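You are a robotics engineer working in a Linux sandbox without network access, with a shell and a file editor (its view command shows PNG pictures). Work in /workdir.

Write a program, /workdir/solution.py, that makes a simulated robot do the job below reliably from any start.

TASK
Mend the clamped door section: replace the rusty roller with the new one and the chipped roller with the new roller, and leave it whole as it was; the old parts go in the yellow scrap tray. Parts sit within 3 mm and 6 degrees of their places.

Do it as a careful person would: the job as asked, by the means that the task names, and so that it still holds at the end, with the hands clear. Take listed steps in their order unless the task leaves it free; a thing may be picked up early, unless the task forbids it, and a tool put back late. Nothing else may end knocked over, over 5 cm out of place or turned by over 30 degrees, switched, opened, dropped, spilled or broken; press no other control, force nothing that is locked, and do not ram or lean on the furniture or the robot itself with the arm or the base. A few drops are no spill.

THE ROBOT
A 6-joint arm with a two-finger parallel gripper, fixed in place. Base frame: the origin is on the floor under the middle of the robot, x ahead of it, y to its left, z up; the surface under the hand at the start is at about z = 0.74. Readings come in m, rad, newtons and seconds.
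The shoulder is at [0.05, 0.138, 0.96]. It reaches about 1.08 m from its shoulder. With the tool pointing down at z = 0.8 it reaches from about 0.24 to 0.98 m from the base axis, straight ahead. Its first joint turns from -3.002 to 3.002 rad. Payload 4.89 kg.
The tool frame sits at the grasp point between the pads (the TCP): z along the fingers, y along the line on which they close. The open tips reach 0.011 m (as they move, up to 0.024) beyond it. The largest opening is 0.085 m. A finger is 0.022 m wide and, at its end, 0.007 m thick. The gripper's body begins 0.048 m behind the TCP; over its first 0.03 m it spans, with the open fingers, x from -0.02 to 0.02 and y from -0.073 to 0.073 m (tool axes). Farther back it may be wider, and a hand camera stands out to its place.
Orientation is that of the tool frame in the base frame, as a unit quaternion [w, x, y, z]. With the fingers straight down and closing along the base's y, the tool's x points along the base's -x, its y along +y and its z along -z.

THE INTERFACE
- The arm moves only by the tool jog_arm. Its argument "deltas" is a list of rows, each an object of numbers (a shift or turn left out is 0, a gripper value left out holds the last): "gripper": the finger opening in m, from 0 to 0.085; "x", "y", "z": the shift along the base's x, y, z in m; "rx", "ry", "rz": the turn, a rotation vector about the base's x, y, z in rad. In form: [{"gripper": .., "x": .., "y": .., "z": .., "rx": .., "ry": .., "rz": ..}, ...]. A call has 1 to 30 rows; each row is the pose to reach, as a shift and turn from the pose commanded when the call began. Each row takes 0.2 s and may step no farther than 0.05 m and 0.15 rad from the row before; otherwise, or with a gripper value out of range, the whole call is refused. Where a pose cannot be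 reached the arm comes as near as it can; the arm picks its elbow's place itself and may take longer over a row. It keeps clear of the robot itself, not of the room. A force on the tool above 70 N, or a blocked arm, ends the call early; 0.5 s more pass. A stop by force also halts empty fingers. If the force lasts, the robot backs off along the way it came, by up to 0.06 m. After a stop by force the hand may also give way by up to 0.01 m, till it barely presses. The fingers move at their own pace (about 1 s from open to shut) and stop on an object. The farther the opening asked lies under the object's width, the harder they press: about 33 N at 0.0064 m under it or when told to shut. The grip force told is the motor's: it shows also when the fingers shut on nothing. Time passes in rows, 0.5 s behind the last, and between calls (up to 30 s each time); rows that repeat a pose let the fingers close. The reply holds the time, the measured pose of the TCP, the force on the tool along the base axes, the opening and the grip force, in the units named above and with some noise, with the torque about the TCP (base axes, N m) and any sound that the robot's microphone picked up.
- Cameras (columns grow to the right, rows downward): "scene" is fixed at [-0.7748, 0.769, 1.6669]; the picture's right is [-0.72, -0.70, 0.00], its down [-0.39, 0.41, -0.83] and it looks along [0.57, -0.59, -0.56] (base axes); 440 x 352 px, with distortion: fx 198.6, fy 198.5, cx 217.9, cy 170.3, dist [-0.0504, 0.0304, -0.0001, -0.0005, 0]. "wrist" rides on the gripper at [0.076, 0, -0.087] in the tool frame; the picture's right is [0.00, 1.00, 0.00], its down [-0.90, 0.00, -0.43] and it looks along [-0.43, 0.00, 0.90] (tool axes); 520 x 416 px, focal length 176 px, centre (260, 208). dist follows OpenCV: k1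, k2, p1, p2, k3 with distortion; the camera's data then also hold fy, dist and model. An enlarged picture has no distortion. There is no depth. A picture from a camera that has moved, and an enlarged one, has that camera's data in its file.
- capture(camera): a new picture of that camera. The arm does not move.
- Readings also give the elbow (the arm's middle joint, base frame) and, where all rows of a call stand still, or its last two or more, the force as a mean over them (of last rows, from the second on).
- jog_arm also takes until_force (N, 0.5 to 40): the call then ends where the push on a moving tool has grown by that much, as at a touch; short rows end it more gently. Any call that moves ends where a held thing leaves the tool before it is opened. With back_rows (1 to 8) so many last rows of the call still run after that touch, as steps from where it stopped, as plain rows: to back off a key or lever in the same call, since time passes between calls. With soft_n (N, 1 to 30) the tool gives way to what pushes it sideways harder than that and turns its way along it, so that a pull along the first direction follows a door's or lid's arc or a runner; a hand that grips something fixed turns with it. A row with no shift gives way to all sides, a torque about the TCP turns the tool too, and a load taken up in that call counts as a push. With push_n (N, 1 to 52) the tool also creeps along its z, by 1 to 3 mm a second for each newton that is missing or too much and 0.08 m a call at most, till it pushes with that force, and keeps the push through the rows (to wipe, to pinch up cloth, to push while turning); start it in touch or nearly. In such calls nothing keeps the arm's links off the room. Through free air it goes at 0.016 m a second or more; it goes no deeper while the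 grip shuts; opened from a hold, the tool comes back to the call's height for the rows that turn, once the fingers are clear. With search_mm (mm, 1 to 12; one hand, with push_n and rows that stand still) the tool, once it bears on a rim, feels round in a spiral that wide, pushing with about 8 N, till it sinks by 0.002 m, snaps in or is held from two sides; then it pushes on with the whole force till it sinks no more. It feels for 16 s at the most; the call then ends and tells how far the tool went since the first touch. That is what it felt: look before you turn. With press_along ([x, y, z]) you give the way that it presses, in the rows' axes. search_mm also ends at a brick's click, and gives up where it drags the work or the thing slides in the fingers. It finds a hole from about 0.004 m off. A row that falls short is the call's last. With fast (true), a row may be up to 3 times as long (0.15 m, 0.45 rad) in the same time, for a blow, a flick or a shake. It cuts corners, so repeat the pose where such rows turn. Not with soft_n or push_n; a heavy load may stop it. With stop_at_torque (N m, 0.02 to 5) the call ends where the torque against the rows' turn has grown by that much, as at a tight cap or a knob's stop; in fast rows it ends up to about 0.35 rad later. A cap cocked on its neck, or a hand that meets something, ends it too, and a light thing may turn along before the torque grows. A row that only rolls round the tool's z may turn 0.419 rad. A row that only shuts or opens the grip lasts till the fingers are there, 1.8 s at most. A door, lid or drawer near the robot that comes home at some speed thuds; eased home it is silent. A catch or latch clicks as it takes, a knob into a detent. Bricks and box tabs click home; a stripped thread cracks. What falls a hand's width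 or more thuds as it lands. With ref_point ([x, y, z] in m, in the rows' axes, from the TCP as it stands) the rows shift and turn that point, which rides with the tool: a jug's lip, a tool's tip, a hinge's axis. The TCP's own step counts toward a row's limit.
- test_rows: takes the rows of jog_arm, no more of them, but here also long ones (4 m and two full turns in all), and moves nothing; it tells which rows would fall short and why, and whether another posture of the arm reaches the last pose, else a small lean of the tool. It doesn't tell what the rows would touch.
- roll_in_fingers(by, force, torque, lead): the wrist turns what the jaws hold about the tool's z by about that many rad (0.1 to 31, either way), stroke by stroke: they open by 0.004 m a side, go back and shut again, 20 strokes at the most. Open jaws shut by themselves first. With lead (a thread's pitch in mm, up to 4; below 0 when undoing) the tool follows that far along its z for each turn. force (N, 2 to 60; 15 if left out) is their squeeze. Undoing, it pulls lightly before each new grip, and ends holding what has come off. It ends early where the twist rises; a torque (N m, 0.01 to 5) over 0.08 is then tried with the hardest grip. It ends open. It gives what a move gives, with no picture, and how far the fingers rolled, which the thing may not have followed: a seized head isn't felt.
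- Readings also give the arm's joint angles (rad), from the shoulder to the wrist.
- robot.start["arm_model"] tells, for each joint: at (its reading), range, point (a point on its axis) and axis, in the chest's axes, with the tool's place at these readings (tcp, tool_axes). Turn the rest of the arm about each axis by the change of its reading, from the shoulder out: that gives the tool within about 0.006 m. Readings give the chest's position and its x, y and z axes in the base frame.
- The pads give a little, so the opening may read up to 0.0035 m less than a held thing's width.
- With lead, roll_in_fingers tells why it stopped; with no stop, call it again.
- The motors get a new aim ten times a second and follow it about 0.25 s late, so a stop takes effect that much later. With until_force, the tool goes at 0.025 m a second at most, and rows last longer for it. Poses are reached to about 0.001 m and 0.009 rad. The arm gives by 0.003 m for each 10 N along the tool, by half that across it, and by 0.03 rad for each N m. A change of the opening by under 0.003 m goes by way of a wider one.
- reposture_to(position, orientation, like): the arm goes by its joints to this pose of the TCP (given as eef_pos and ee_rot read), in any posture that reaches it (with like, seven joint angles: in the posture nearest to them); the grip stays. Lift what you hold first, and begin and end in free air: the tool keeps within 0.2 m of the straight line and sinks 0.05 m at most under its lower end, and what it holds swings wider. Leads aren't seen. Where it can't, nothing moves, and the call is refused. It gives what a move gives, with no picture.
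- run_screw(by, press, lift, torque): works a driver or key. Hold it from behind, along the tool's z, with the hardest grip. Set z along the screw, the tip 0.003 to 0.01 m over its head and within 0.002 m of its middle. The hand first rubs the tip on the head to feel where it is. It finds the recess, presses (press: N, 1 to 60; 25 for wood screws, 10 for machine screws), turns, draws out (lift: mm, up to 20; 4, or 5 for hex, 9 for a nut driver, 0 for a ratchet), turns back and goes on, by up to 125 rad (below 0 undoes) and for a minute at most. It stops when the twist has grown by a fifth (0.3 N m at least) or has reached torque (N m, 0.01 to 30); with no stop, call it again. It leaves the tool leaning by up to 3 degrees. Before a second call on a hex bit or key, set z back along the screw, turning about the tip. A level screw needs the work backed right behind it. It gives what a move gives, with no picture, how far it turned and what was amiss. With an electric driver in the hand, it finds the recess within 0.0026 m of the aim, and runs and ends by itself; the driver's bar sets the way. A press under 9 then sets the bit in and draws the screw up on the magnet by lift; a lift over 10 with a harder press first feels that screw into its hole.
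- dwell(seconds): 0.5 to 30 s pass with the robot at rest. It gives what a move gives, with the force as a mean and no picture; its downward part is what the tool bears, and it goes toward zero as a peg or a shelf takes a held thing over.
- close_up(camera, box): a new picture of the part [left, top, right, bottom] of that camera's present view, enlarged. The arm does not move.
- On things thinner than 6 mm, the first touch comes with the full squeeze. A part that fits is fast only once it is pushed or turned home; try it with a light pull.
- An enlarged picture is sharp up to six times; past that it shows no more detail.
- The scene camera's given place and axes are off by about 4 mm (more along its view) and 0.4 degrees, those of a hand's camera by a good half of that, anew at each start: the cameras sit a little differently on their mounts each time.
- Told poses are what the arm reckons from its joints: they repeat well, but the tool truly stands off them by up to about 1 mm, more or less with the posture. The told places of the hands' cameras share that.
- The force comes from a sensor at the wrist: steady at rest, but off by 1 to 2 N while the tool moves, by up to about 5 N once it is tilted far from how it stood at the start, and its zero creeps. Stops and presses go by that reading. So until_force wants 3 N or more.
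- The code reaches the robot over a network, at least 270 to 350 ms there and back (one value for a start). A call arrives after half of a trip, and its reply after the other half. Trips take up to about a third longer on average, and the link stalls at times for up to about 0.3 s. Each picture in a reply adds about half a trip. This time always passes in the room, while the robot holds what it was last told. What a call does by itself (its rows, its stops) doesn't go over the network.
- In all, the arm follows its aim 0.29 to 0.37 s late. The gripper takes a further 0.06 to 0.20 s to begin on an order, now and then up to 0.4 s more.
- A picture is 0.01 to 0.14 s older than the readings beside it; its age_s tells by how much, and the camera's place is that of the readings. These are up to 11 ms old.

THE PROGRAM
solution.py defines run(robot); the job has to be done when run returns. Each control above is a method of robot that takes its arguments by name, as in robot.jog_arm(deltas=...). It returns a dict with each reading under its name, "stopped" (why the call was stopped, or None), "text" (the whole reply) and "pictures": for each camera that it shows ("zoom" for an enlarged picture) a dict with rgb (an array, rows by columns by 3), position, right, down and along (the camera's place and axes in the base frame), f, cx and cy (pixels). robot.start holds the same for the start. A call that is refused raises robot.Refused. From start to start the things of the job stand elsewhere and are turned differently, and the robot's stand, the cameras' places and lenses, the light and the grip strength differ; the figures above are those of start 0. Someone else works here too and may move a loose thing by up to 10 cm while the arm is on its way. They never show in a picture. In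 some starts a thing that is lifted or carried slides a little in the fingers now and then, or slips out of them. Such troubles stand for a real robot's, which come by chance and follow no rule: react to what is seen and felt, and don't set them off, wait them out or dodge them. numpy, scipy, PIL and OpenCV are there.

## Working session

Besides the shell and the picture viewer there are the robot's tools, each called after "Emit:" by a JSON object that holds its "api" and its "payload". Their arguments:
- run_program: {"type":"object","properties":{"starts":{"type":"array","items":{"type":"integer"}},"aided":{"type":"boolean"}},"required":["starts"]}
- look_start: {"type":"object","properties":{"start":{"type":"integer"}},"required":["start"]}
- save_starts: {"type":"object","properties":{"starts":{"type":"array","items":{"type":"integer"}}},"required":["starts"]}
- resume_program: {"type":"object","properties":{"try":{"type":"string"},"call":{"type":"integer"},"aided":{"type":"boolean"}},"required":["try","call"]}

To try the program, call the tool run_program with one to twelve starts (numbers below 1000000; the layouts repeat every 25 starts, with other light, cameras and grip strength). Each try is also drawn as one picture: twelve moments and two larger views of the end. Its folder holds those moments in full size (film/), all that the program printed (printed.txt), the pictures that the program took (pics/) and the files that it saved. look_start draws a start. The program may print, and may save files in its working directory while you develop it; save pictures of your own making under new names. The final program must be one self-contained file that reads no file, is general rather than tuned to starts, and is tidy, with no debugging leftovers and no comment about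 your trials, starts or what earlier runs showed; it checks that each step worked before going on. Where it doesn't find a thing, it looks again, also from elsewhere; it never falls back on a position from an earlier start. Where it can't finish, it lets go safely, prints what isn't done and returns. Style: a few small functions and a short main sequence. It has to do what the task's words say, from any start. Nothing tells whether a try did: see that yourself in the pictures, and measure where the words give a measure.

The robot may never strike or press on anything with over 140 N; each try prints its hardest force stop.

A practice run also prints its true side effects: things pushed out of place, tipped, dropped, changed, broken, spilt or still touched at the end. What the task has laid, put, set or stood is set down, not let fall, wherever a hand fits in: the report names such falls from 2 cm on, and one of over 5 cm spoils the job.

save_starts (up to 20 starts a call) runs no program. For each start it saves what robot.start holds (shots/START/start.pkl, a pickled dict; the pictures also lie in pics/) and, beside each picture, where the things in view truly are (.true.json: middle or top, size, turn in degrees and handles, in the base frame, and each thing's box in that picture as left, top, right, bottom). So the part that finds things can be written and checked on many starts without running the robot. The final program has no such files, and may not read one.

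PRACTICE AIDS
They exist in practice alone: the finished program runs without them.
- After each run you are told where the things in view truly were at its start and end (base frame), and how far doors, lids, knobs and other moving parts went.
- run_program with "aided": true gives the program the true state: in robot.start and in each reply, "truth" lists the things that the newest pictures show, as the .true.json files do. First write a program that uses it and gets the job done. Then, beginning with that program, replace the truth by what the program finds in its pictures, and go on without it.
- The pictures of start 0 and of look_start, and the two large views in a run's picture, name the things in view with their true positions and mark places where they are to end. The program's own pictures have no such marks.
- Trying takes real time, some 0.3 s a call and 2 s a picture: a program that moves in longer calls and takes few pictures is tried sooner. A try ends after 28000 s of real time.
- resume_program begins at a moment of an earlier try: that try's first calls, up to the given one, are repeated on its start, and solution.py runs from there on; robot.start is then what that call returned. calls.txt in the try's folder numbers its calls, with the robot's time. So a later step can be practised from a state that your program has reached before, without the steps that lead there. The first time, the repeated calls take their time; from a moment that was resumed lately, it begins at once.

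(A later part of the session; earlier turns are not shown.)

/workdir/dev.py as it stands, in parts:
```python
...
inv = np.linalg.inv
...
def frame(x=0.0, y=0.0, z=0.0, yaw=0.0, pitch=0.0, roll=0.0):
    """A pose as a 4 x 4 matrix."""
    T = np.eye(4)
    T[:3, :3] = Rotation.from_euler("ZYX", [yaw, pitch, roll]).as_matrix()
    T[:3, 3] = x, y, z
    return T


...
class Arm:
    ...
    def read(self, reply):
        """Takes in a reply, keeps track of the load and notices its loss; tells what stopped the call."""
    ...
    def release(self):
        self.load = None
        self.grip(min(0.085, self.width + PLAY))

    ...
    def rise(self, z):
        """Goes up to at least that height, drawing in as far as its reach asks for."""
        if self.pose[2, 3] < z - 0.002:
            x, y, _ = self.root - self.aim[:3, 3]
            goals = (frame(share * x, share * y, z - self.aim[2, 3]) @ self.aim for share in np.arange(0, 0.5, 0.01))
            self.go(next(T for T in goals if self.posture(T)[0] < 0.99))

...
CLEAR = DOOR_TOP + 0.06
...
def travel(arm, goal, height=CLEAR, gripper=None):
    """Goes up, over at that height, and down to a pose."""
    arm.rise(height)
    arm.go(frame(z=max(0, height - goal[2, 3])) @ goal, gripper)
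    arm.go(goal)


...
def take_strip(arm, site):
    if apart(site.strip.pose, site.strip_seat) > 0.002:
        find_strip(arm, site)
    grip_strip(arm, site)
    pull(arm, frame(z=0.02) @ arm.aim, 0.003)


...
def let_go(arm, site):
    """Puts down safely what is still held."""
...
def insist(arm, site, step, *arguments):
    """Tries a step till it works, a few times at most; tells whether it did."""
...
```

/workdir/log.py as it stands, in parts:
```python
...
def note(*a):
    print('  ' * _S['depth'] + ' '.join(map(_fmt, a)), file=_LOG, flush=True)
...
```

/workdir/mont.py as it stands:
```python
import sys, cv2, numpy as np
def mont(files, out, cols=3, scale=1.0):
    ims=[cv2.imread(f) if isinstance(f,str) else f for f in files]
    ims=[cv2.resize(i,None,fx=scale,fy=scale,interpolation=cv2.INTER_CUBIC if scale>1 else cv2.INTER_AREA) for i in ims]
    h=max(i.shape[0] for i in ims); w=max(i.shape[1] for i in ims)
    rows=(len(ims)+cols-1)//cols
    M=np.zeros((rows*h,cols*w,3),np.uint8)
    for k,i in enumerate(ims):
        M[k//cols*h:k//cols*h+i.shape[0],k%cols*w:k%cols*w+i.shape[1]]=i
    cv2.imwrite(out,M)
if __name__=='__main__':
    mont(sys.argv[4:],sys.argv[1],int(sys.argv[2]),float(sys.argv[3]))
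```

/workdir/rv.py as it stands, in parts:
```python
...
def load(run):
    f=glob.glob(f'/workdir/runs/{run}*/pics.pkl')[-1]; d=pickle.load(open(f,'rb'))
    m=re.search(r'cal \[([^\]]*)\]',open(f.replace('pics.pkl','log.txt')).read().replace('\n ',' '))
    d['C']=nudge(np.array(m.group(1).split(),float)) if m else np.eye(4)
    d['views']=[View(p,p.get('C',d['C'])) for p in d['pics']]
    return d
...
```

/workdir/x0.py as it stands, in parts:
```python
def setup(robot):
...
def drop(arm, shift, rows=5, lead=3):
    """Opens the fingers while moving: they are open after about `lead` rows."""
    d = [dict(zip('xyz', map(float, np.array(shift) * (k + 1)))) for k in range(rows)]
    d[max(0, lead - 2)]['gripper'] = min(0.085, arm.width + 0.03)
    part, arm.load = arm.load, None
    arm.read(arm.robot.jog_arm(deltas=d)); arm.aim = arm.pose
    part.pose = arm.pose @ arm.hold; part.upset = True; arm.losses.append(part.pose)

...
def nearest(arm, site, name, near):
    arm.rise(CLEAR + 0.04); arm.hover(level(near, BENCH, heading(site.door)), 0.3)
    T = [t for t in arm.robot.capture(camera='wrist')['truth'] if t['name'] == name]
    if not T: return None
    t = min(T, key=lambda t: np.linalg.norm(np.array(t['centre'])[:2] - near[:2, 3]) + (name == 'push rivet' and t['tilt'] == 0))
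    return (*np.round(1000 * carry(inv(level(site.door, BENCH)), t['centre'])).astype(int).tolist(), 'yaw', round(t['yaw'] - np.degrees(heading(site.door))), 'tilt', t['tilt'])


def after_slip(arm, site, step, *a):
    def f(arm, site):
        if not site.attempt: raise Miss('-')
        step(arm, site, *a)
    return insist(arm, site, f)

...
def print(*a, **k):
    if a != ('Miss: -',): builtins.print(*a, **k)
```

```bash
cd /workdir; sed -n 290,500p job.py; cat x0.py; cat mkx.sh mk.sh; cat e9.py
```

```text
    arm.correction = nudge(result.x)
    return block @ frame(*result.x[6:8], 0, result.x[8])


def spot_end(view, part, guess, x):
    """Where the point at x along the strip or the door is in a close picture."""
    outline = part.outline - [(x, 0, 0), (0, 0, 0)]
    outline = outline[abs(outline[:, 0, 0]) < 0.06]
    pose, _ = best_fit(view, outline, view.search(outline, guess @ frame(x), 0.016, 0.0004, [0], 8, 0.003), 0.0012)
    return pose[:3, 3]


def measure(arm, part, guess):
    """The exact pose of the strip or the door, and the close pictures of its ends from which it comes."""
    arm.rise(CLEAR + 0.04)
    views = {}
    for x in sorted((-0.18, 0.18), key=lambda x: apart(guess @ frame(x), arm.pose)):
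        arm.hover(guess @ frame(x), 0.1)
        views[x] = arm.zoom(guess @ frame(x), 0.06)
    left, right = (spot_end(views[x], part, guess, x) for x in sorted(views))
    pose, share = fit(views.values(), part.outline, frame(*(left + right) / 2, np.arctan2(*(right - left)[1::-1])), 0.0012)
    whole = share > 0.7 and abs(np.linalg.norm(right - left) - 0.36) < 0.004
    if not whole or not all(part.test(view, pose) for view in views.values()):
        raise Miss(f"the {part.name} does not lie as it should")
    return pose, list(views.values())


def recheck(arm, part):
    """A last look at a small part from just above it."""
    view = arm.zoom(part.pose, 0.7 * part.size[0])
    pose, share = fit([view], part.outline, part.pose, 0.003, part.free)
    if share < 0.5 or not part.test(view, pose):
        raise Miss(f"the {part.name} is not where it was")
    part.pose = pose


def seen_hold(arm):
    """The load's pose in the tool frame, as the camera sees it."""
    pose, _ = fit([arm.zoom(arm.load.pose, 0.04)], arm.load.outline, arm.load.pose, 0.003)
    return inv(arm.pose) @ pose


# ---------------------------------------------------------------- room for the hand

def strange_edges(view, plane, radius, known, margin):
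    """A plan of how sharp a picture's edges are, but for those within a margin of the known solids."""
    image, ticks = view.plan(plane, radius, CELL)
    image = cv2.GaussianBlur(np.log(image + 20), (0, 0), 0.6)
    slope = np.nan_to_num(np.hypot(*(np.linalg.norm(d, axis=2) for d in np.gradient(image, axis=(0, 1)))), nan=1)
    unknown = np.ones(slope.shape, np.uint8)
    eye = carry(inv(plane), view.camera[:3, 3])
    for pose, solid in known:
        rays = carry(inv(plane) @ pose, list(product(*solid))) - eye
        shade = eye[:2] - rays[:, :2] * eye[2] / rays[:, 2:]
        cv2.fillConvexPoly(unknown, cv2.convexHull(np.round((shade - ticks[0]) / CELL).astype(np.int32)), 0)
    return slope * (CELL * ndimage.distance_transform_edt(unknown) > margin), ticks


def spot_stray(site, losses, view, part, near, radius):
    """The nearest patch of a roller's size that nothing accounts for, close to where one was lost; notes its size."""
    slope, ticks = strange_edges(view, near, 0.25, solids(site), 0.007)
    edges = slope > 0.1
    labels, count = ndimage.label(ndimage.binary_dilation(edges, iterations=2))
    patches = []
    for label in range(1, count + 1):
        (x, y), sides, turn = cv2.minAreaRect(ticks[np.argwhere(edges & (labels == label))[:, ::-1]].astype(np.float32))
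        pose = near @ frame(x, y, 0, np.radians(turn + 90 * np.argmax(sides)))
        if 0.038 < max(sides) < 0.085 and min(sides) > 0.01 and max(abs(x), abs(y)) < radius:
            patches.append((pose, np.sort(sides)[::-1] - CELL))
    for pose, sides in sorted(patches, key=lambda patch: apart(patch[0], near)):
        others = (kind for kind in (NEW, RUSTY, CHIPPED) if kind.name != part.name)
        if close_to(pose, losses, 0.2) and all(spot(view, kind, pose, 0.02) is None for kind in others):
            part.size = (*sides, part.size[2])
            return pose


def elbow_room(view, site, middle, radius, part):
    """From a picture, a function that tells how far some points stay from all that stands round a place but a part.

    Whatever is neither known nor bare bench is taken for a steep hill."""
    plane, others = level(middle, BENCH, heading(site.door)), solids(site, part)
    own = [(part.pose, solid) for solid in part.body if view is part.view]
    slope, ticks = strange_edges(view, plane, radius, others + own, 0.0145)
    # Soft shadows have no sharp edge in them.
    edges = ndimage.binary_propagation(slope > 0.12, np.ones((3, 3)), slope > 0.05)
    labels, _ = ndimage.label(ndimage.binary_opening(~edges, iterations=2))
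    central = labels[np.hypot(*np.meshgrid(ticks, ticks)) < radius / 2]
    bare = labels == np.bincount(central[central > 0], minlength=1).argmax()
    beside = CELL * (ndimage.distance_transform_edt(bare) - ndimage.distance_transform_edt(~bare))
    frames, boxes = np.array([inv(pose) for pose, _ in others]), np.array([solid for _, solid in others])

    def clearance(points):
        x, y, z = carry(inv(plane), points).T
        side = ndimage.map_coordinates(beside, (np.array([y, x]) - ticks[0]) / CELL, order=1, mode="nearest")
        local = frames[:, :3, :3] @ points.T + frames[:, :3, 3:]
        gaps = np.maximum(boxes[..., :1] - local, local - boxes[..., 1:]).max(1)
        return min(gaps.min(), np.maximum(side, side + (z - 0.02) / 3).min())
    return clearance


def has_room(arm, site, part, tool, shape):
    """Whether a tool pose at a part just seen is in reach and leaves the open fingers or the whole hand clear."""
    clearance = elbow_room(part.view, site, part.pose, 0.18, part)
    return arm.reaches(tool, frame(z=0.12) @ tool) and clearance(carry(tool, shape(part.width + PLAY))) > 0.003


def roomiest(arm, clearance, options, enough):
    """Of (tool pose, points on the tool, cost, ...), the option in reach that leaves the points most room for its cost."""
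    def merit(option):
        T, points, cost, *_ = option
        room = clearance(carry(T, points))
        return min(room, enough) + 4 * min(room, enough / 4) - cost - 0.0003 * abs(arm.posture(T)[1])

    options = [option for option in options if arm.reaches(option[0], frame(z=0.16) @ option[0])]
    if not options:
        raise Miss("the place is out of reach")
    return max(options, key=merit)


def free_place(arm, site, part, grip, wish, turns=(0,)):
    """A pose for a part on bare bench before the door, near the wished place."""
    middle = level(site.door @ frame(wish[0] / 2, -0.18), BENCH + part.size[2])
    arm.rise(CLEAR + 0.04)
    arm.hover(middle, 0.28)
    clearance = elbow_room(arm.zoom(middle, 0.3), site, middle, 0.36, part)
    points = np.vstack([fingers(0.07), carry(inv(grip), part.points[::7])])
    options = [(level(site.door @ frame(x, y, 0, turn), middle[2, 3]) @ grip, points,
                0.05 * np.hypot(x - wish[0], y - wish[1]) + 0.005 * abs(turn))
               for x in np.arange(-0.24, 0.25, 0.03) for y in np.arange(-0.29, -0.08, 0.02) for turn in turns]
    return roomiest(arm, clearance, options, 0.035)[0] @ inv(grip)


def loose_grips(part):
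    """The ways to grip a loose part, each as tool pose, points on the tool, cost and opening."""
    points = part.points
    for turn in np.radians(range(0, 360, 15)):
        x, y, _ = carry(frame(yaw=-turn), points).T
        opening = min(0.085, np.ptp(x) + PLAY * (1.5 if part.upset else 1))
        on_tool, tip = hand(opening), fingertip(np.ptp(x))
        for shift, lean in product(np.linspace(y.min() - 0.004, y.max() + 0.004, 9), np.arange(-0.6, 0.61, 0.15)):
            grip = frame(yaw=turn) @ frame((x.min() + x.max()) / 2, shift, 0.011 * abs(lean) - 0.8 * part.size[2], roll=lean)
            grip = grip @ frame(z=tip) @ DOWN
            aside, _, deep = carry(inv(grip), points).T
            bite = np.minimum(0.011 - abs(aside), tip - deep)
            if bite.max() > 0.002 and opening > np.ptp(x) + 0.006:
                hold = 0.8 * np.ptp(x) - 0.5 * np.ptp(x[bite > 0.002]) + 0.015 * np.exp(-bite.max() / 0.004)
                slant = 0.005 * abs(lean) + 0.006 * abs(np.sin(2 * turn))
                yield part.pose @ grip, on_tool, hold + slant + 0.08 * abs(shift - y.mean()), opening


def covered(view, pose, x=0.02, y=0.02):
    """How much of the tray's floor round a roller's pose is hidden by something."""
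    points = carry(pose, cloud((-x, x), (-y, y), (-0.008, -0.008)))
    return 1 - yellow(view.colours(points)).sum() / len(points)


def tray_place(arm, site):
    """A pose in the free half of the tray, tipped up as far as the arm's reach asks for."""
    view = locate(arm, site, site.tray).view
    flat = min((site.tray.pose @ frame(0, y, -0.007) for y in (0.033, -0.031)), key=lambda T: max(covered(view, T), 0.2))
    heel = frame(0, -0.0225, -0.019)
    for lean in np.arange(0, 0.9, 0.05):
        pose = flat @ heel @ frame(roll=lean) @ inv(heel)
        if arm.reaches(pose @ WHEEL_GRIP, frame(z=0.09) @ pose @ WHEEL_GRIP):
            return pose
    raise Miss("the scrap tray is out of reach")


# ---------------------------------------------------------------- handling

def travel(arm, goal, height=CLEAR, gripper=None):
    """Goes up, over at that height, and down to a pose."""
    arm.rise(height)
    arm.go(frame(z=max(0, height - goal[2, 3])) @ goal, gripper)
    arm.go(goal)


def ferry(arm, site, pose, height=CLEAR):
    """Carries the load toward a pose by way of the bench before the door, where a fall does least harm."""
    for tool in (arm.aim, pose @ inv(arm.hold)):
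        y = (inv(site.door) @ tool @ arm.hold)[1, 3]
        arm.go(frame(*(LANE - y) * site.door[:2, 1], height - tool[2, 3]) @ tool)


def take(arm, part, grip, last_look=False, opening=None):
    """Comes down on a part and grips it; with an opening given, its width in the fingers is not known."""
    part.upset = True
    travel(arm, part.pose @ grip @ frame(z=-0.035 if last_look else -0.06), gripper=opening or part.width + PLAY)
    if last_look:
        recheck(arm, part)
        arm.go(part.pose @ grip @ frame(z=-0.03))
    arm.feel(part.pose @ grip, 6, 0.003)
    if apart(arm.pose, part.pose @ grip) > 0.006:
        raise Miss(f"the fingers met something on their way to the {part.name}")
    arm.grip(0)
    if arm.width < 0.002 or (not opening and abs(arm.width - part.width) > 0.005):
        raise Miss(f"the {part.name} is not in the fingers")
    # The fingers centre and square the part between them; what it is off by along their faces stays.
    off = inv(arm.pose) @ part.pose @ grip
    arm.load, arm.hold = part, nudge([off[0, 3], 0, off[2, 3], 0, rotvec(off)[1], 0]) @ inv(grip)
    part.upset = False


def pull(arm, goal, step):
    """Draws the load out of its seat, and lets go of it if it is stuck."""
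    if arm.feel(goal, 35, step):
        name = arm.load.name
        arm.release()
        raise Miss(f"the {name} is stuck")



def setup(robot):
    arm = Arm(robot)
    ends = [SimpleNamespace(worn=replace(w), new=replace(NEW), rivet=replace(RIVET)) for w in (RUSTY, CHIPPED)]
    site = SimpleNamespace(ends=ends, strip=replace(STRIP), tray=replace(TRAY), block=replace(BLOCK))
    site.things = [site.strip, site.tray, site.block] + [part for end in ends for part in (end.worn, end.new, end.rivet)]
    site.attempt = 0
    survey(arm, site)
    _S['site'] = site
    return arm, site

def drop(arm, shift, rows=5, lead=3):
    """Opens the fingers while moving: they are open after about `lead` rows."""
    d = [dict(zip('xyz', map(float, np.array(shift) * (k + 1)))) for k in range(rows)]
    d[max(0, lead - 2)]['gripper'] = min(0.085, arm.width + 0.03)
    part, arm.load = arm.load, None
    arm.read(arm.robot.jog_arm(deltas=d)); arm.aim = arm.pose
    part.pose = arm.pose @ arm.hold; part.upset = True; arm.losses.append(part.pose)

def state(arm, D, name):
    T = arm.robot.capture(camera='scene')['truth'] + arm.robot.capture(camera='wrist')['truth']
    return sorted({(t['tilt'], tuple(np.round(carry(inv(D), t['centre']), 3).tolist()), round(t['yaw'] - np.degrees(heading(D)))) for t in T if t['name'] == name})


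def nearest(arm, site, name, near):
    arm.rise(CLEAR + 0.04); arm.hover(level(near, BENCH, heading(site.door)), 0.3)
    T = [t for t in arm.robot.capture(camera='wrist')['truth'] if t['name'] == name]
    if not T: return None
    t = min(T, key=lambda t: np.linalg.norm(np.array(t['centre'])[:2] - near[:2, 3]) + (name == 'push rivet' and t['tilt'] == 0))
    return (*np.round(1000 * carry(inv(level(site.door, BENCH)), t['centre'])).astype(int).tolist(), 'yaw', round(t['yaw'] - np.degrees(heading(site.door))), 'tilt', t['tilt'])


def after_slip(arm, site, step, *a):
    def f(arm, site):
        if not site.attempt: raise Miss('-')
        step(arm, site, *a)
    return insist(arm, site, f)

import builtins
def print(*a, **k):
    if a != ('Miss: -',): builtins.print(*a, **k)
#!/bin/bash
cd /workdir
cat base.py vis.py job.py > dev.py
cat dev.py trace.py x0.py $1 log.py | sed 's/attempt in range(10):/attempt in range(5):/' > solution.py
python3 -c "import ast;ast.parse(open('solution.py').read())"
#!/bin/bash
cd /workdir
cat base.py vis.py job.py > dev.py
if [ "$1" = final ]; then cp dev.py solution.py; else cat dev.py trace.py log.py > solution.py; fi
python3 -c "import ast;ast.parse(open('solution.py').read())"; wc -l dev.py

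def again(arm, site, roller, pocket):
    let_go(arm, site); take_loose_roller(arm, site, roller, pocket)

def leave(arm, pose):
    part = arm.load; goal = pose @ inv(arm.hold)
    travel(arm, frame(0, 0, 0.02) @ goal)
    arm.feel(frame(z=-0.015) @ goal, 3, 0.0015)
    arm.release(); arm.grip(0.085)
    arm.go(arm.aim @ frame(z=-0.06)); arm.rise(CLEAR + 0.04)
    part.upset = True

def edge(arm, site, roller, rng, place):
    D = site.door; turn = rng.choice([0, 0, np.pi, np.pi / 2])
    let_go(arm, site); locate(arm, site, roller)
    mid = frame(0, 0, -0.015) @ frame(z=fingertip(0.066)) @ DOWN
    spot_ = free_place(arm, site, replace(roller, boxes=None, size=(0.09, 0.09, 0.019)), mid, (0, -0.13))
    take(arm, roller, frame(0, 0, -0.015, 0 if abs(heading(inv(D) @ roller.pose)) < 1.57 else np.pi) @ frame(z=fingertip(0.066)) @ DOWN, last_look=True)
    set_down(arm, min((spot_ @ frame(yaw=-turn + e) for e in (np.pi / 2, -np.pi / 2)), key=lambda T: abs(arm.posture(T @ inv(arm.hold))[1])))
    grip = frame(0, 0, -0.005, turn, roll=-0.9) @ frame(z=fingertip(0.08) - 0.001) @ DOWN
    if abs(abs(turn) - np.pi / 2) < 0.1: grip = frame(0, -0.0035) @ grip
    take(arm, roller, grip, opening=0.08)
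    leave(arm, level(place, BENCH + 0.03) @ frame(pitch=0.3 * (turn == 0) * rng.choice([-1, 1]), roll=1.5) @ frame(yaw=-turn) @ frame(z=0.0095))

def lean(arm, foot, tilt):
    """Wheel end on the bench at foot, the back raised toward +y."""
    leave(arm, level(foot, BENCH + 0.003) @ frame(roll=tilt) @ frame(0, 0.028, 0.019))

def run(robot):
    arm, site = setup(robot); D = site.door
    rng = np.random.default_rng(int(abs(D[0, 3] * 1e6))); U = rng.uniform
    insist(arm, site, park_strip)
    end = site.ends[0]; roller = end.new; py = (inv(D) @ site.parking)[1, 3]
    locate(arm, site, site.tray)
    def under(arm):
        goal = level(D @ frame(U(-0.008, 0.008), -0.06, 0, U(-0.2, 0.2)), BENCH + 0.0205) @ inv(arm.hold)
        travel(arm, goal); arm.feel(frame(*D[:3, 1] * U(0.03, 0.04)) @ goal, 5); arm.release(); arm.rise(CLEAR); roller.upset = True
    cases = dict(
        foot=lambda: lean(arm, D @ frame(rng.choice([-0.08, 0.08]) + U(-0.02, 0.02), -0.062, 0, U(-0.3, 0.3)), 0.62),
        edge=lambda: edge(arm, site, roller, rng, D @ frame(U(-0.1, 0.1), -0.052, 0, U(-0.5, 0.5))),
        strip=lambda: lean(arm, D @ frame(U(-0.1, 0.1), py - 0.052, 0, U(-0.6, 0.6)), 0.5),
        under=lambda: under(arm),
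        block=lambda: lean(arm, site.block.pose @ frame(U(-0.02, 0.02), -0.062, 0, U(-0.3, 0.3)), 0.68),
        edge2=lambda: edge(arm, site, roller, rng, D @ frame(rng.choice([-1, 1]) * U(0.1, 0.2), -0.072, 0, U(-0.7, 0.7))))
    if not insist(arm, site, again, roller, end.pocket): return
    for k in rng.permutation(list(cases)):
        try: cases[k]()
        except Miss as m:
            print('setup', m); let_go(arm, site); arm.release()
        note('== drop', k); n = _S['n']; _S['tag'] = k
        print(k, 'pic', len(_S['pics']), nearest(arm, site, 'new roller', roller.pose))
        roller.pose = frame(*U(-0.06, 0.06, 2)) @ roller.pose
        if not after_slip(arm, site, again, roller, end.pocket): return
        print('  calls', _S['n'] - n)
    let_go(arm, site)
```

```bash
cd /workdir; cat > e11.py <<'EOF'

def run(robot):
    arm, site = setup(robot); D = site.door
    rng = np.random.default_rng(int(abs(D[0, 3] * 1e6))); U = rng.uniform
    for y, roll in ((-0.04, 0), (-0.06, 0), (-0.03, 0), (-0.02, 0.0), (-0.05, 0.7)):
        try:
            take_strip(arm, site)
            travel(arm, D @ frame(U(-0.01, 0.01), y, 0.025, U(-0.03, 0.03), roll=roll) @ inv(arm.hold))
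            drop(arm, (0, 0, 0))
            arm.rise(CLEAR + 0.04)
        except Miss as m:
            print('setup', m); let_go(arm, site); arm.release(); continue
        note('== drop', y); n = _S['n']
        print(y, roll, 'pic', len(_S['pics']), nearest(arm, site, 'cover strip', site.strip.pose))
        if not after_slip(arm, site, park_strip): return
        print('  calls', _S['n'] - n, nearest(arm, site, 'cover strip', site.strip.pose))
    insist(arm, site, refit_strip)
    insist(arm, site, withdraw)
EOF
./mkx.sh e11.py; grep -n "name" start0/pics/000_scene.true.json 2>/dev/null | head -20; ls shots | head -3; python3 -c "
import json,glob
f=glob.glob('shots/*/pics/*scene*.true.json')[0]
d=json.load(open(f))
print(type(d)); 
for t in (d if isinstance(d,list) else d.get('things',d)): print(t)
" | cut -c1-250
```

```text
0
1
10
<class 'dict'>
{'name': 'new roller', 'centre': [0.537, 0.772, 0.749], 'size': [0.052, 0.045, 0.019], 'yaw': -79.0, 'tilt': 0, 'foot_top_z': [0.74, 0.759], 'box': [104, 243, 117, 254]}
{'name': 'new roller', 'centre': [0.436, 0.483, 0.749], 'size': [0.052, 0.045, 0.019], 'yaw': 179.0, 'tilt': 0, 'foot_top_z': [0.74, 0.759], 'box': [145, 207, 156, 217]}
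{'name': 'cover strip', 'centre': [0.605, 0.576, 0.799], 'size': [0.38, 0.024, 0.014], 'yaw': -45.0, 'tilt': 0, 'foot_top_z': [0.792, 0.806], 'box': [110, 188, 126, 241]}
{'name': 'rusty roller', 'centre': [0.48, 0.686, 0.777], 'size': [0.052, 0.045, 0.019], 'yaw': -45.0, 'tilt': 0, 'foot_top_z': [0.768, 0.787], 'box': [126, 231, 131, 241]}
{'name': 'yellow scrap tray', 'top': [0.763, 0.297, 0.744], 'size': [0.12, 0.16], 'yaw': -17.0}
```

Emit:
{"api": "run_program", "payload": {"starts": [100,102]}}

```text
start 100: the program ran to its end; ended at 70 s after 32 calls; force stops 0; side effects: none; picture: runs/047_start100/film.png
truly, at the start (base frame, m): new roller middle [0.463, 0.593, 0.749], turned -2.0 degrees; new roller middle [0.496, 0.736, 0.749], turned 108.0 degrees; cover strip middle [0.675, 0.506, 0.799], turned -45.0 degrees; rusty roller middle [0.551, 0.615, 0.777], turned -45.0 degrees; chipped roller middle [0.785, 0.381, 0.777], turned -45.0 degrees; yellow scrap tray top [0.966, 0.304, 0.744], turned -31.0 degrees; new roller wheel middle [0.463, 0.58, 0.749], turned to 0.0 degrees (shut 0.0, open 360.0); rusty roller wheel middle [0.542, 0.605, 0.777], turned to 0.0 degrees (shut 0.0, open 360.0)
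truly, at the end (base frame, m): new roller middle [0.463, 0.593, 0.749], turned -2.0 degrees; new roller middle [0.496, 0.736, 0.749], turned 108.0 degrees; push rivet middle [0.559, 0.622, 0.784], turned -45.0 degrees; push rivet middle [0.792, 0.389, 0.784], turned -45.0 degrees; cover strip middle [0.634, 0.466, 0.752], turned -46.0 degrees; rusty roller middle [0.551, 0.615, 0.777], turned -45.0 degrees; chipped roller middle [0.785, 0.382, 0.777], turned -45.0 degrees; yellow scrap tray top [0.966, 0.304, 0.744], turned -31.0 degrees; rusty roller wheel middle [0.542, 0.605, 0.777], turned to 0.0 degrees (shut 0.0, open 360.0); chipped roller wheel middle [0.775, 0.372, 0.777], turned to 0.0 degrees (shut 0.0, open 360.0); leaflet middle [0.744, 0.737, 0.875], turned -46.0 degrees; new roller wheel middle [0.463, 0.58, 0.749], turned to 0.0 degrees (shut 0.0, open 360.0); new roller wheel middle [0.509, 0.74, 0.749], turned to 0.0 degrees (shut 0.0, open 360.0)
truly, parts that move: new roller wheel turns from 0 (shut) to 360 (open) degrees: 0 at the start, 0 to 0 on the way, 0 at the end; rusty roller wheel turns from 0 (shut) to 360 (open) degrees: 0 at the start, 0 to 0 on the way, 0 at the end; chipped roller wheel turns from 0 (shut) to 360 (open) degrees: 0 at the start, 0 to 0 on the way, 0 at the end; new roller wheel turns from 0 (shut) to 360 (open) degrees: 0 at the start, 0 to 0 on the way, 0 at the end; new roller wheel turns from 0 (shut) to 360 (open) degrees: 0 at the start, 0 to 0 on the way, 0 at the end
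CRASH KeyError: 'truth'

start 102: the program ran to its end; ended at 70 s after 33 calls; force stops 0; side effects: none; picture: runs/047_start102/film.png
truly, at the start (base frame, m): new roller middle [0.708, 0.649, 0.749], turned 87.0 degrees; new roller middle [0.555, 0.708, 0.749], turned -154.0 degrees; cover strip middle [0.711, 0.4, 0.799], turned -45.0 degrees; rusty roller middle [0.587, 0.509, 0.777], turned -45.0 degrees; chipped roller middle [0.82, 0.275, 0.777], turned -45.0 degrees; yellow scrap tray top [0.905, 0.134, 0.744], turned -73.0 degrees
truly, at the end (base frame, m): new roller middle [0.708, 0.649, 0.749], turned 87.0 degrees; new roller middle [0.555, 0.708, 0.749], turned -154.0 degrees; push rivet middle [0.594, 0.516, 0.784], turned -45.0 degrees; push rivet middle [0.827, 0.283, 0.784], turned -45.0 degrees; cover strip middle [0.673, 0.352, 0.752], turned -46.0 degrees; rusty roller middle [0.587, 0.509, 0.777], turned -45.0 degrees; chipped roller middle [0.82, 0.275, 0.777], turned -45.0 degrees; yellow scrap tray top [0.905, 0.134, 0.744], turned -73.0 degrees; chipped roller wheel middle [0.81, 0.266, 0.777], turned to 0.0 degrees (shut 0.0, open 360.0); rusty roller wheel middle [0.577, 0.499, 0.777], turned to -0.0 degrees (shut 0.0, open 360.0); leaflet middle [0.943, 0.635, 0.875], turned -46.0 degrees; yellow scrap tray middle [0.905, 0.134, 0.755], turned -73.0 degrees
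truly, parts that move: chipped roller wheel turns from 0 (shut) to 360 (open) degrees: 0 at the start, 0 to 0 on the way, 0 at the end; rusty roller wheel turns from 0 (shut) to 360 (open) degrees: 0 at the start, 0 to 0 on the way, -0 at the end; new roller wheel turns from 0 (shut) to 360 (open) degrees: 0 at the start, 0 to 0 on the way, 0 at the end; new roller wheel turns from 0 (shut) to 360 (open) degrees: 0 at the start, 0 to 0 on the way, 0 at the end; new roller wheel turns from 0 (shut) to 360 (open) degrees: 0 at the start, 0 to 0 on the way, 0 at the end
CRASH KeyError: 'truth'
```

Emit:
{"api": "run_program", "payload": {"starts": [100,102], "aided": true}}

```text
start 100: the program ran to its end; ended at 918 s after 414 calls; force stops 0; side effects: none; picture: runs/048_start100/film.png
truly, at the start (base frame, m): new roller middle [0.463, 0.593, 0.749], turned -2.0 degrees; new roller middle [0.496, 0.736, 0.749], turned 108.0 degrees; cover strip middle [0.675, 0.506, 0.799], turned -45.0 degrees; rusty roller middle [0.551, 0.615, 0.777], turned -45.0 degrees; chipped roller middle [0.785, 0.381, 0.777], turned -45.0 degrees; yellow scrap tray top [0.966, 0.304, 0.744], turned -31.0 degrees; new roller wheel middle [0.463, 0.58, 0.749], turned to 0.0 degrees (shut 0.0, open 360.0); rusty roller wheel middle [0.542, 0.605, 0.777], turned to 0.0 degrees (shut 0.0, open 360.0)
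truly, at the end (base frame, m): new roller middle [0.454, 0.591, 0.749], turned -3.0 degrees; new roller middle [0.496, 0.736, 0.749], turned 108.0 degrees; cover strip middle [0.675, 0.506, 0.799], turned -45.0 degrees; rusty roller middle [0.551, 0.615, 0.777], turned -45.0 degrees; chipped roller middle [0.785, 0.382, 0.777], turned -45.0 degrees; yellow scrap tray top [0.966, 0.304, 0.744], turned -31.0 degrees; rusty roller wheel middle [0.542, 0.606, 0.777], turned to -0.3 degrees (shut 0.0, open 360.0); leaflet middle [0.744, 0.737, 0.875], turned -46.0 degrees; new roller wheel middle [0.453, 0.578, 0.749], turned to 0.2 degrees (shut 0.0, open 360.0); new roller wheel middle [0.509, 0.74, 0.749], turned to 0.0 degrees (shut 0.0, open 360.0); end block middle [0.361, 0.849, 0.752], turned -42.0 degrees; grease tub middle [0.552, 0.962, 0.775], turned -33.0 degrees; chipped roller wheel middle [0.775, 0.372, 0.777], turned to -0.0 degrees (shut 0.0, open 360.0); axle cap middle [0.378, 0.916, 0.747], turned -45.0 degrees
truly, parts that move: new roller wheel turns from 0 (shut) to 360 (open) degrees: 0 at the start, -0.4 to 0.2 on the way, 0.2 at the end; rusty roller wheel turns from 0 (shut) to 360 (open) degrees: 0 at the start, -0.3 to 0 on the way, -0.3 at the end; chipped roller wheel turns from 0 (shut) to 360 (open) degrees: 0 at the start, 0 to 0 on the way, -0 at the end; new roller wheel turns from 0 (shut) to 360 (open) degrees: 0 at the start, -0.1 to 0 on the way, -0.1 at the end; new roller wheel turns from 0 (shut) to 360 (open) degrees: 0 at the start, 0 to 0 on the way, 0 at the end; new roller wheel turns from 0 (shut) to 360 (open) degrees: -0.2 at the start, -0.2 to -0.2 on the way, -0.2 at the end; new roller wheel turns from 0 (shut) to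 360 (open) degrees: -0.1 at the start, -0.1 to -0.1 on the way, -0.1 at the end; new roller wheel turns from 0 (shut) to 360 (open) degrees: -0.1 at the start, -0.1 to -0.1 on the way, -0.1 at the end
-0.04 0 pic 9 (-7, -56, 12, 'yaw', 0, 'tilt', 90)
  calls 68 (0, -230, 7, 'yaw', 0, 'tilt', 0)
-0.06 0 pic 27 (-5, -61, 7, 'yaw', -1, 'tilt', 0)
  calls 31 (0, -230, 7, 'yaw', 0, 'tilt', 0)
-0.03 0 pic 37 (-7, -66, 7, 'yaw', -2, 'tilt', 180)
  calls 96 (0, -229, 7, 'yaw', 0, 'tilt', 0)
-0.02 0.0 pic 55 (8, -20, 59, 'yaw', 0, 'tilt', 0)
  calls 31 (0, -230, 7, 'yaw', 0, 'tilt', 0)
-0.05 0.7 pic 67 (-8, -65, 12, 'yaw', -2, 'tilt', 90)
  calls 66 (0, -229, 7, 'yaw', 0, 'tilt', 0)

start 102: the program ran to its end; ended at 988 s after 438 calls; force stops 0; side effects: none; picture: runs/048_start102/film.png
truly, at the start (base frame, m): new roller middle [0.708, 0.649, 0.749], turned 87.0 degrees; new roller middle [0.555, 0.708, 0.749], turned -154.0 degrees; cover strip middle [0.711, 0.4, 0.799], turned -45.0 degrees; rusty roller middle [0.587, 0.509, 0.777], turned -45.0 degrees; chipped roller middle [0.82, 0.275, 0.777], turned -45.0 degrees; yellow scrap tray top [0.905, 0.134, 0.744], turned -73.0 degrees
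truly, at the end (base frame, m): new roller middle [0.708, 0.649, 0.749], turned 87.0 degrees; new roller middle [0.555, 0.708, 0.749], turned -154.0 degrees; cover strip middle [0.711, 0.4, 0.799], turned -45.0 degrees; rusty roller middle [0.587, 0.509, 0.777], turned -45.0 degrees; chipped roller middle [0.82, 0.276, 0.777], turned -45.0 degrees; yellow scrap tray top [0.905, 0.134, 0.744], turned -73.0 degrees; rusty roller wheel middle [0.577, 0.499, 0.777], turned to 0.0 degrees (shut 0.0, open 360.0); end block middle [0.396, 0.743, 0.752], turned -42.0 degrees; grease tub middle [0.587, 0.856, 0.775], turned -33.0 degrees; leaflet middle [0.943, 0.635, 0.875], turned -46.0 degrees; chipped roller wheel middle [0.811, 0.266, 0.777], turned to 0.2 degrees (shut 0.0, open 360.0); axle cap middle [0.414, 0.81, 0.747], turned -45.0 degrees
truly, parts that move: chipped roller wheel turns from 0 (shut) to 360 (open) degrees: 0 at the start, 0 to 0.2 on the way, 0.2 at the end; rusty roller wheel turns from 0 (shut) to 360 (open) degrees: 0 at the start, 0 to 0 on the way, 0 at the end; new roller wheel turns from 0 (shut) to 360 (open) degrees: 0 at the start, 0 to 0 on the way, 0 at the end; new roller wheel turns from 0 (shut) to 360 (open) degrees: 0 at the start, 0 to 0 on the way, 0 at the end; new roller wheel turns from 0 (shut) to 360 (open) degrees: 0 at the start, 0 to 0 on the way, 0 at the end
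-0.04 0 pic 9 (3, -57, 12, 'yaw', -1, 'tilt', 90)
Miss: no cover strip was found
Miss: the fingers met something on their way to the cover strip
  calls 110 (0, -229, 7, 'yaw', 0, 'tilt', 0)
-0.06 0 pic 43 (7, -63, 7, 'yaw', 1, 'tilt', 0)
  calls 29 (-1, -230, 7, 'yaw', 0, 'tilt', 0)
-0.03 0 pic 52 (6, -82, 7, 'yaw', 4, 'tilt', 180)
  calls 87 (-1, -229, 7, 'yaw', 0, 'tilt', 0)
-0.02 0.0 pic 68 (-1, -103, 7, 'yaw', 2, 'tilt', 0)
  calls 29 (-1, -230, 7, 'yaw', 0, 'tilt', 0)
-0.05 0.7 pic 79 (0, -65, 12, 'yaw', 0, 'tilt', 90)
  calls 60 (-1, -230, 7, 'yaw', 0, 'tilt', 0)
```

```bash
cd /workdir; ls runs/048_start102 | head; cat lg.sh; grep -n "== drop\|Miss\|MISS" runs/048_start102/log.txt | head -20
```

```text
calls.txt
film
film.png
log.txt
pics
pics.pkl
printed.txt
solution.py
#!/bin/bash
# lg.sh run from to
awk "/$2/,/$3/" runs/$1/log.txt | grep -v "< fit\|< best_fit" | sed 's/new roller/NR/g; s/  */ /g; s/until_force/uf/' | cut -c1-${W:-130}
60:== drop -0.0400
227:      ! locate Miss('no cover strip was found')
228:    ! relocate_strip Miss('no cover strip was found')
229:  ! take_strip Miss('no cover strip was found')
230:! park_strip Miss('no cover strip was found')
278:      ! take Miss('the fingers met something on their way to the cover strip')
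279:    ! lay_strip_flat Miss('the fingers met something on their way to the cover strip')
280:  ! take_strip Miss('the fingers met something on their way to the cover strip')
281:! park_strip Miss('the fingers met something on their way to the cover strip')
314:    ! measure Miss('the cover strip does not lie as it should')
396:== drop -0.0600
480:== drop -0.0300
517:    ! measure Miss('the cover strip does not lie as it should')
543:    ! measure Miss('the cover strip does not lie as it should')
640:== drop -0.0200
654:    ! measure Miss('the cover strip does not lie as it should')
724:== drop -0.0500
772:    ! measure Miss('the cover strip does not lie as it should')
```

```bash
cd /workdir; awk 'length>125 {print FILENAME": "FNR": "length}' base.py vis.py job.py; python3 -m pyflakes dev.py 2>/dev/null | head; python3 - <<'EOF'
import re
s=open('dev.py').read()
for n in re.findall(r'def (\w+)',s)+re.findall(r'^([A-Z_]+) =',s,re.M):
    if len(re.findall(r'\b'+n+r'\b',s))<2: print('unused',n)
EOF
```

```text
(no output)
```

```bash
cd /workdir; sed -n 60,300p runs/048_start102/log.txt | grep -v "< fit\|< best_fit" | sed 's/  */ /g; s/until_force/uf/' | cut -c1-140 | head -150; cat rv.py
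```

```text
== drop -0.0400
#32 t69 jog 14 (0.0039 -0.0397 1.0398 y0.1) lean0 F(0.4 -0.6 0.7) w0.0545 
#33 pic9
#34 t71 jog 3 (0.0040 -0.0396 1.0397 y0.1) lean0 F(0.4 -0.9 0.9) w0.0692 
> park_strip
 > take_strip
 > relocate_strip
 > locate cover strip(0.0037 -0.0399 0.8169 y0.7)
 #35 t73 jog 2 (0.0039 -0.0397 1.0396 y0.1) lean0 F(0.2 -0.9 0.4) w0.0692 
 #36 pic10
 #37 t76 jog 2 (0.0034 -0.0003 1.0398 y0.1) lean0 F(0.2 -0.9 0.0) w0.0692 
 #38 pic11
 #39 t81 jog 10 (-0.3254 -0.0603 1.0404 y0.1) lean0 F(0.6 -0.6 1.2) w0.0692 
 #40 pic12
 #41 t85 jog 10 (0.0003 -0.1801 1.0398 y0.1) lean0 F(-0.2 -0.2 0.3) w0.0692 
 #42 pic13
 #43 t89 jog 5 (-0.0013 -0.0544 1.0395 y-0.5) lean0 F(-0.2 -0.1 0.5) w0.0692 
 #44 pic14
 #45 t93 jog 5 (-0.0001 0.0920 1.0404 y-0.3) lean6 F(0.8 -1.3 -0.1) w0.0692 
 #46 pic15
 #47 t98 jog 12 (0.3301 -0.1801 1.0400 y0.0) lean0 F(0.4 0.2 0.3) w0.0692 
 #48 pic16
 #49 t104 jog 18 (-0.3306 -0.1800 1.0401 y0.0) lean0 F(0.0 0.0 1.0) w0.0692 
 #50 pic17
 #51 t111 jog 19 (0.3307 -0.0012 1.0405 y0.0) lean23 F(-0.6 -0.5 0.3) w0.0692 
 #52 pic18
 #53 t117 jog 18 (-0.3304 0.0910 1.0402 y-0.1) lean6 F(1.0 -0.1 0.2) w0.0692 
 #54 pic19
 #55 t123 jog 14 (0.1698 -0.0498 1.0396 y0.3) lean0 F(-0.1 -0.4 0.1) w0.0692 
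 #56 pic20
 #57 t128 jog 10 (-0.1697 -0.0501 1.0400 y0.3) lean0 F(0.4 -0.8 -0.1) w0.0692 
 #58 pic21
 #59 t133 jog 11 (0.1705 0.1112 1.0402 y0.1) lean17 F(-0.6 -0.3 -0.1) w0.0692 
 #60 pic22
 #61 t138 jog 10 (-0.1699 0.1423 1.0400 y-0.1) lean12 F(0.4 -1.0 -0.1) w0.0692 
 #62 pic23
 #63 t145 jog 20 (0.5001 -0.1707 1.0396 y0.2) lean23 F(-0.6 -0.7 0.7) w0.0692 
 #64 pic24
 #65 t152 jog 22 (-0.3468 -0.0687 1.0398 y-0.1) lean4 F(0.1 -0.5 0.8) w0.0692 
 #66 t154 jog 5 (-0.5002 -0.0501 1.0401 y-0.2) lean0 F(0.1 -0.5 -0.1) w0.0692 
 #67 pic25
 #68 t162 jog 22 (0.3471 -0.0422 1.0398 y1.6) lean34 F(-0.2 -0.8 0.3) w0.0692 
 #69 t164 jog 5 (0.5002 -0.0411 1.0396 y-0.1) lean40 F(-1.3 -1.1 0.8) w0.0692 
 #70 pic26
 #71 t171 jog 22 (-0.3467 0.0880 1.0400 y0.7) lean20 F(-0.1 -0.9 0.8) w0.0692 
 #72 t174 jog 5 (-0.4989 0.1120 1.0400 y0.1) lean17 F(0.2 -1.1 0.6) w0.0692 
 #73 pic27
 ! locate Miss('no cover strip was found')
 ! relocate_strip Miss('no cover strip was found')
 ! take_strip Miss('no cover strip was found')
! park_strip Miss('no cover strip was found')
#74 t178 jog 3 (-0.4999 0.1121 1.0399 y0.1) lean17 F(-0.3 -0.7 0.4) w0.0833 
> park_strip
 > take_strip
 > relocate_strip
 > locate cover strip(0.0037 -0.0399 0.8169 y0.7)
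 #75 t182 jog 15 (0.0033 -0.0400 1.0403 y-0.2) lean0 F(-0.1 0.2 -0.2) w0.0833 
 #76 pic28
 #77 t186 jog 3 (0.0442 -0.0293 1.0398 y-0.2) lean0 F(-0.1 -0.3 -0.1) w0.0833 
 #78 pic29
 < locate cover strip(0.0434 -0.0335 0.7540 y-2.0)
 #79 t189 jog 6 (0.0430 -0.0379 0.8521 y0.0) lean0 F(0.8 -1.2 1.0) w0.0000 
 #80 t191 jog 3 (0.0430 -0.0377 0.8048 y0.0) lean0 F(-0.3 -0.1 -0.3) w0.0000 
 #81 t196 jog 19 uf=4 (0.0431 -0.0383 0.7695 y0.0) lean0 F(0.8 -0.1 0.5) w0.0000 
 #82 t200 jog 18 push_n=6 (0.0439 -0.1033 0.7638 y0.0) lean0 F(-0.8 3.7 7.1) w0.0000 
 > locate cover strip(0.0434 -0.0335 0.7540 y-2.0)
 #83 t202 jog 5 (0.0437 -0.1043 0.8831 y0.0) lean0 F(0.3 -0.0 0.7) w0.0000 
 #84 t204 jog 6 (0.0430 -0.0335 1.0307 y0.0) lean0 F(-0.2 -0.2 0.0) w0.0000 
 #85 pic30
 < locate cover strip(0.0433 -0.0281 0.7540 y-2.8)
 > lay_strip_flat
 > take cover strip(0.0433 -0.0281 0.7540 y-2.8) rel[0. 0. 0.012]lean0
 #86 t209 jog 13 (0.0439 -0.0275 0.8427 y87.3) lean0 F(0.6 -0.4 0.2) w0.0524 
 #87 t211 jog 2 (0.0439 -0.0285 0.8173 y87.3) lean0 F(-0.2 -0.2 -0.1) w0.0524 
 #88 t212 jog 21 uf=6 (0.0439 -0.0281 0.8121 y87.3) lean0 F(0.2 -0.9 1.3) w0.0524 stopped in row 4: the force on the tool changed 
 ! take Miss('the fingers met something on their way to the cover strip')
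 ! lay_strip_flat Miss('the fingers met something on their way to the cover strip')
 ! take_strip Miss('the fingers met something on their way to the cover strip')
! park_strip Miss('the fingers met something on their way to the cover strip')
#89 t214 jog 3 (0.0440 -0.0280 0.8121 y87.3) lean0 F(0.4 -0.1 0.3) w0.0665 
#90 t216 jog 2 (0.0440 -0.0283 0.8522 y87.3) lean0 F(0.2 -0.4 -0.9) w0.0665 
> park_strip
 > take_strip
 > relocate_strip
 > locate cover strip(0.0433 -0.0281 0.7540 y-2.8)
 #91 t217 jog 2 (0.0437 -0.0282 0.8915 y87.3) lean0 F(0.4 -0.4 0.0) w0.0665 
 #92 t221 jog 13 (0.0429 -0.0279 1.0399 y0.2) lean0 F(0.8 -0.3 0.1) w0.0665 
 #93 pic31
 #94 t224 jog 4 (0.0006 -0.1120 1.0395 y-0.3) lean0 F(0.4 -0.4 0.3) w0.0665 
 #95 pic32
from dev import *
import pickle,glob,re
from mont import mont
def load(run):
    f=glob.glob(f'/workdir/runs/{run}*/pics.pkl')[-1]; d=pickle.load(open(f,'rb'))
    m=re.search(r'cal \[([^\]]*)\]',open(f.replace('pics.pkl','log.txt')).read().replace('\n ',' '))
    d['C']=nudge(np.array(m.group(1).split(),float)) if m else np.eye(4)
    d['views']=[View(p,p.get('C',d['C'])) for p in d['pics']]
    return d
def draw(v,items=(),label=''):
    im=v.rgb[...,::-1].astype(np.uint8).copy()
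    for k,(o,P) in enumerate(items):
        for x,y in v.pixel(carry(P,o[:,0])):
            if abs(x)<3000 and abs(y)<3000: cv2.circle(im,(int(round(x)),int(round(y))),1,[(0,0,255),(0,255,0),(255,0,0)][k%3],-1)
    im=im[::-1,::-1].copy(); cv2.putText(im,str(label),(5,18),0,0.6,(255,0,255),2); return im
if __name__=='__main__':
    import sys
    d=load(sys.argv[1]); ks=list(map(int,sys.argv[2:])) or range(len(d['views']))
    ims=[draw(d['views'][k],label=k) for k in ks]
    mont(ims,'v/m.png',3 if len(ims)<10 else 4 if len(ims)<17 else 7,1 if len(ims)<10 else 0.75 if len(ims)<17 else 0.45)
```

```bash
cd /workdir; python3 rv.py 048_start102 10 11 13 29 30 31
```

```text
(no output)
```

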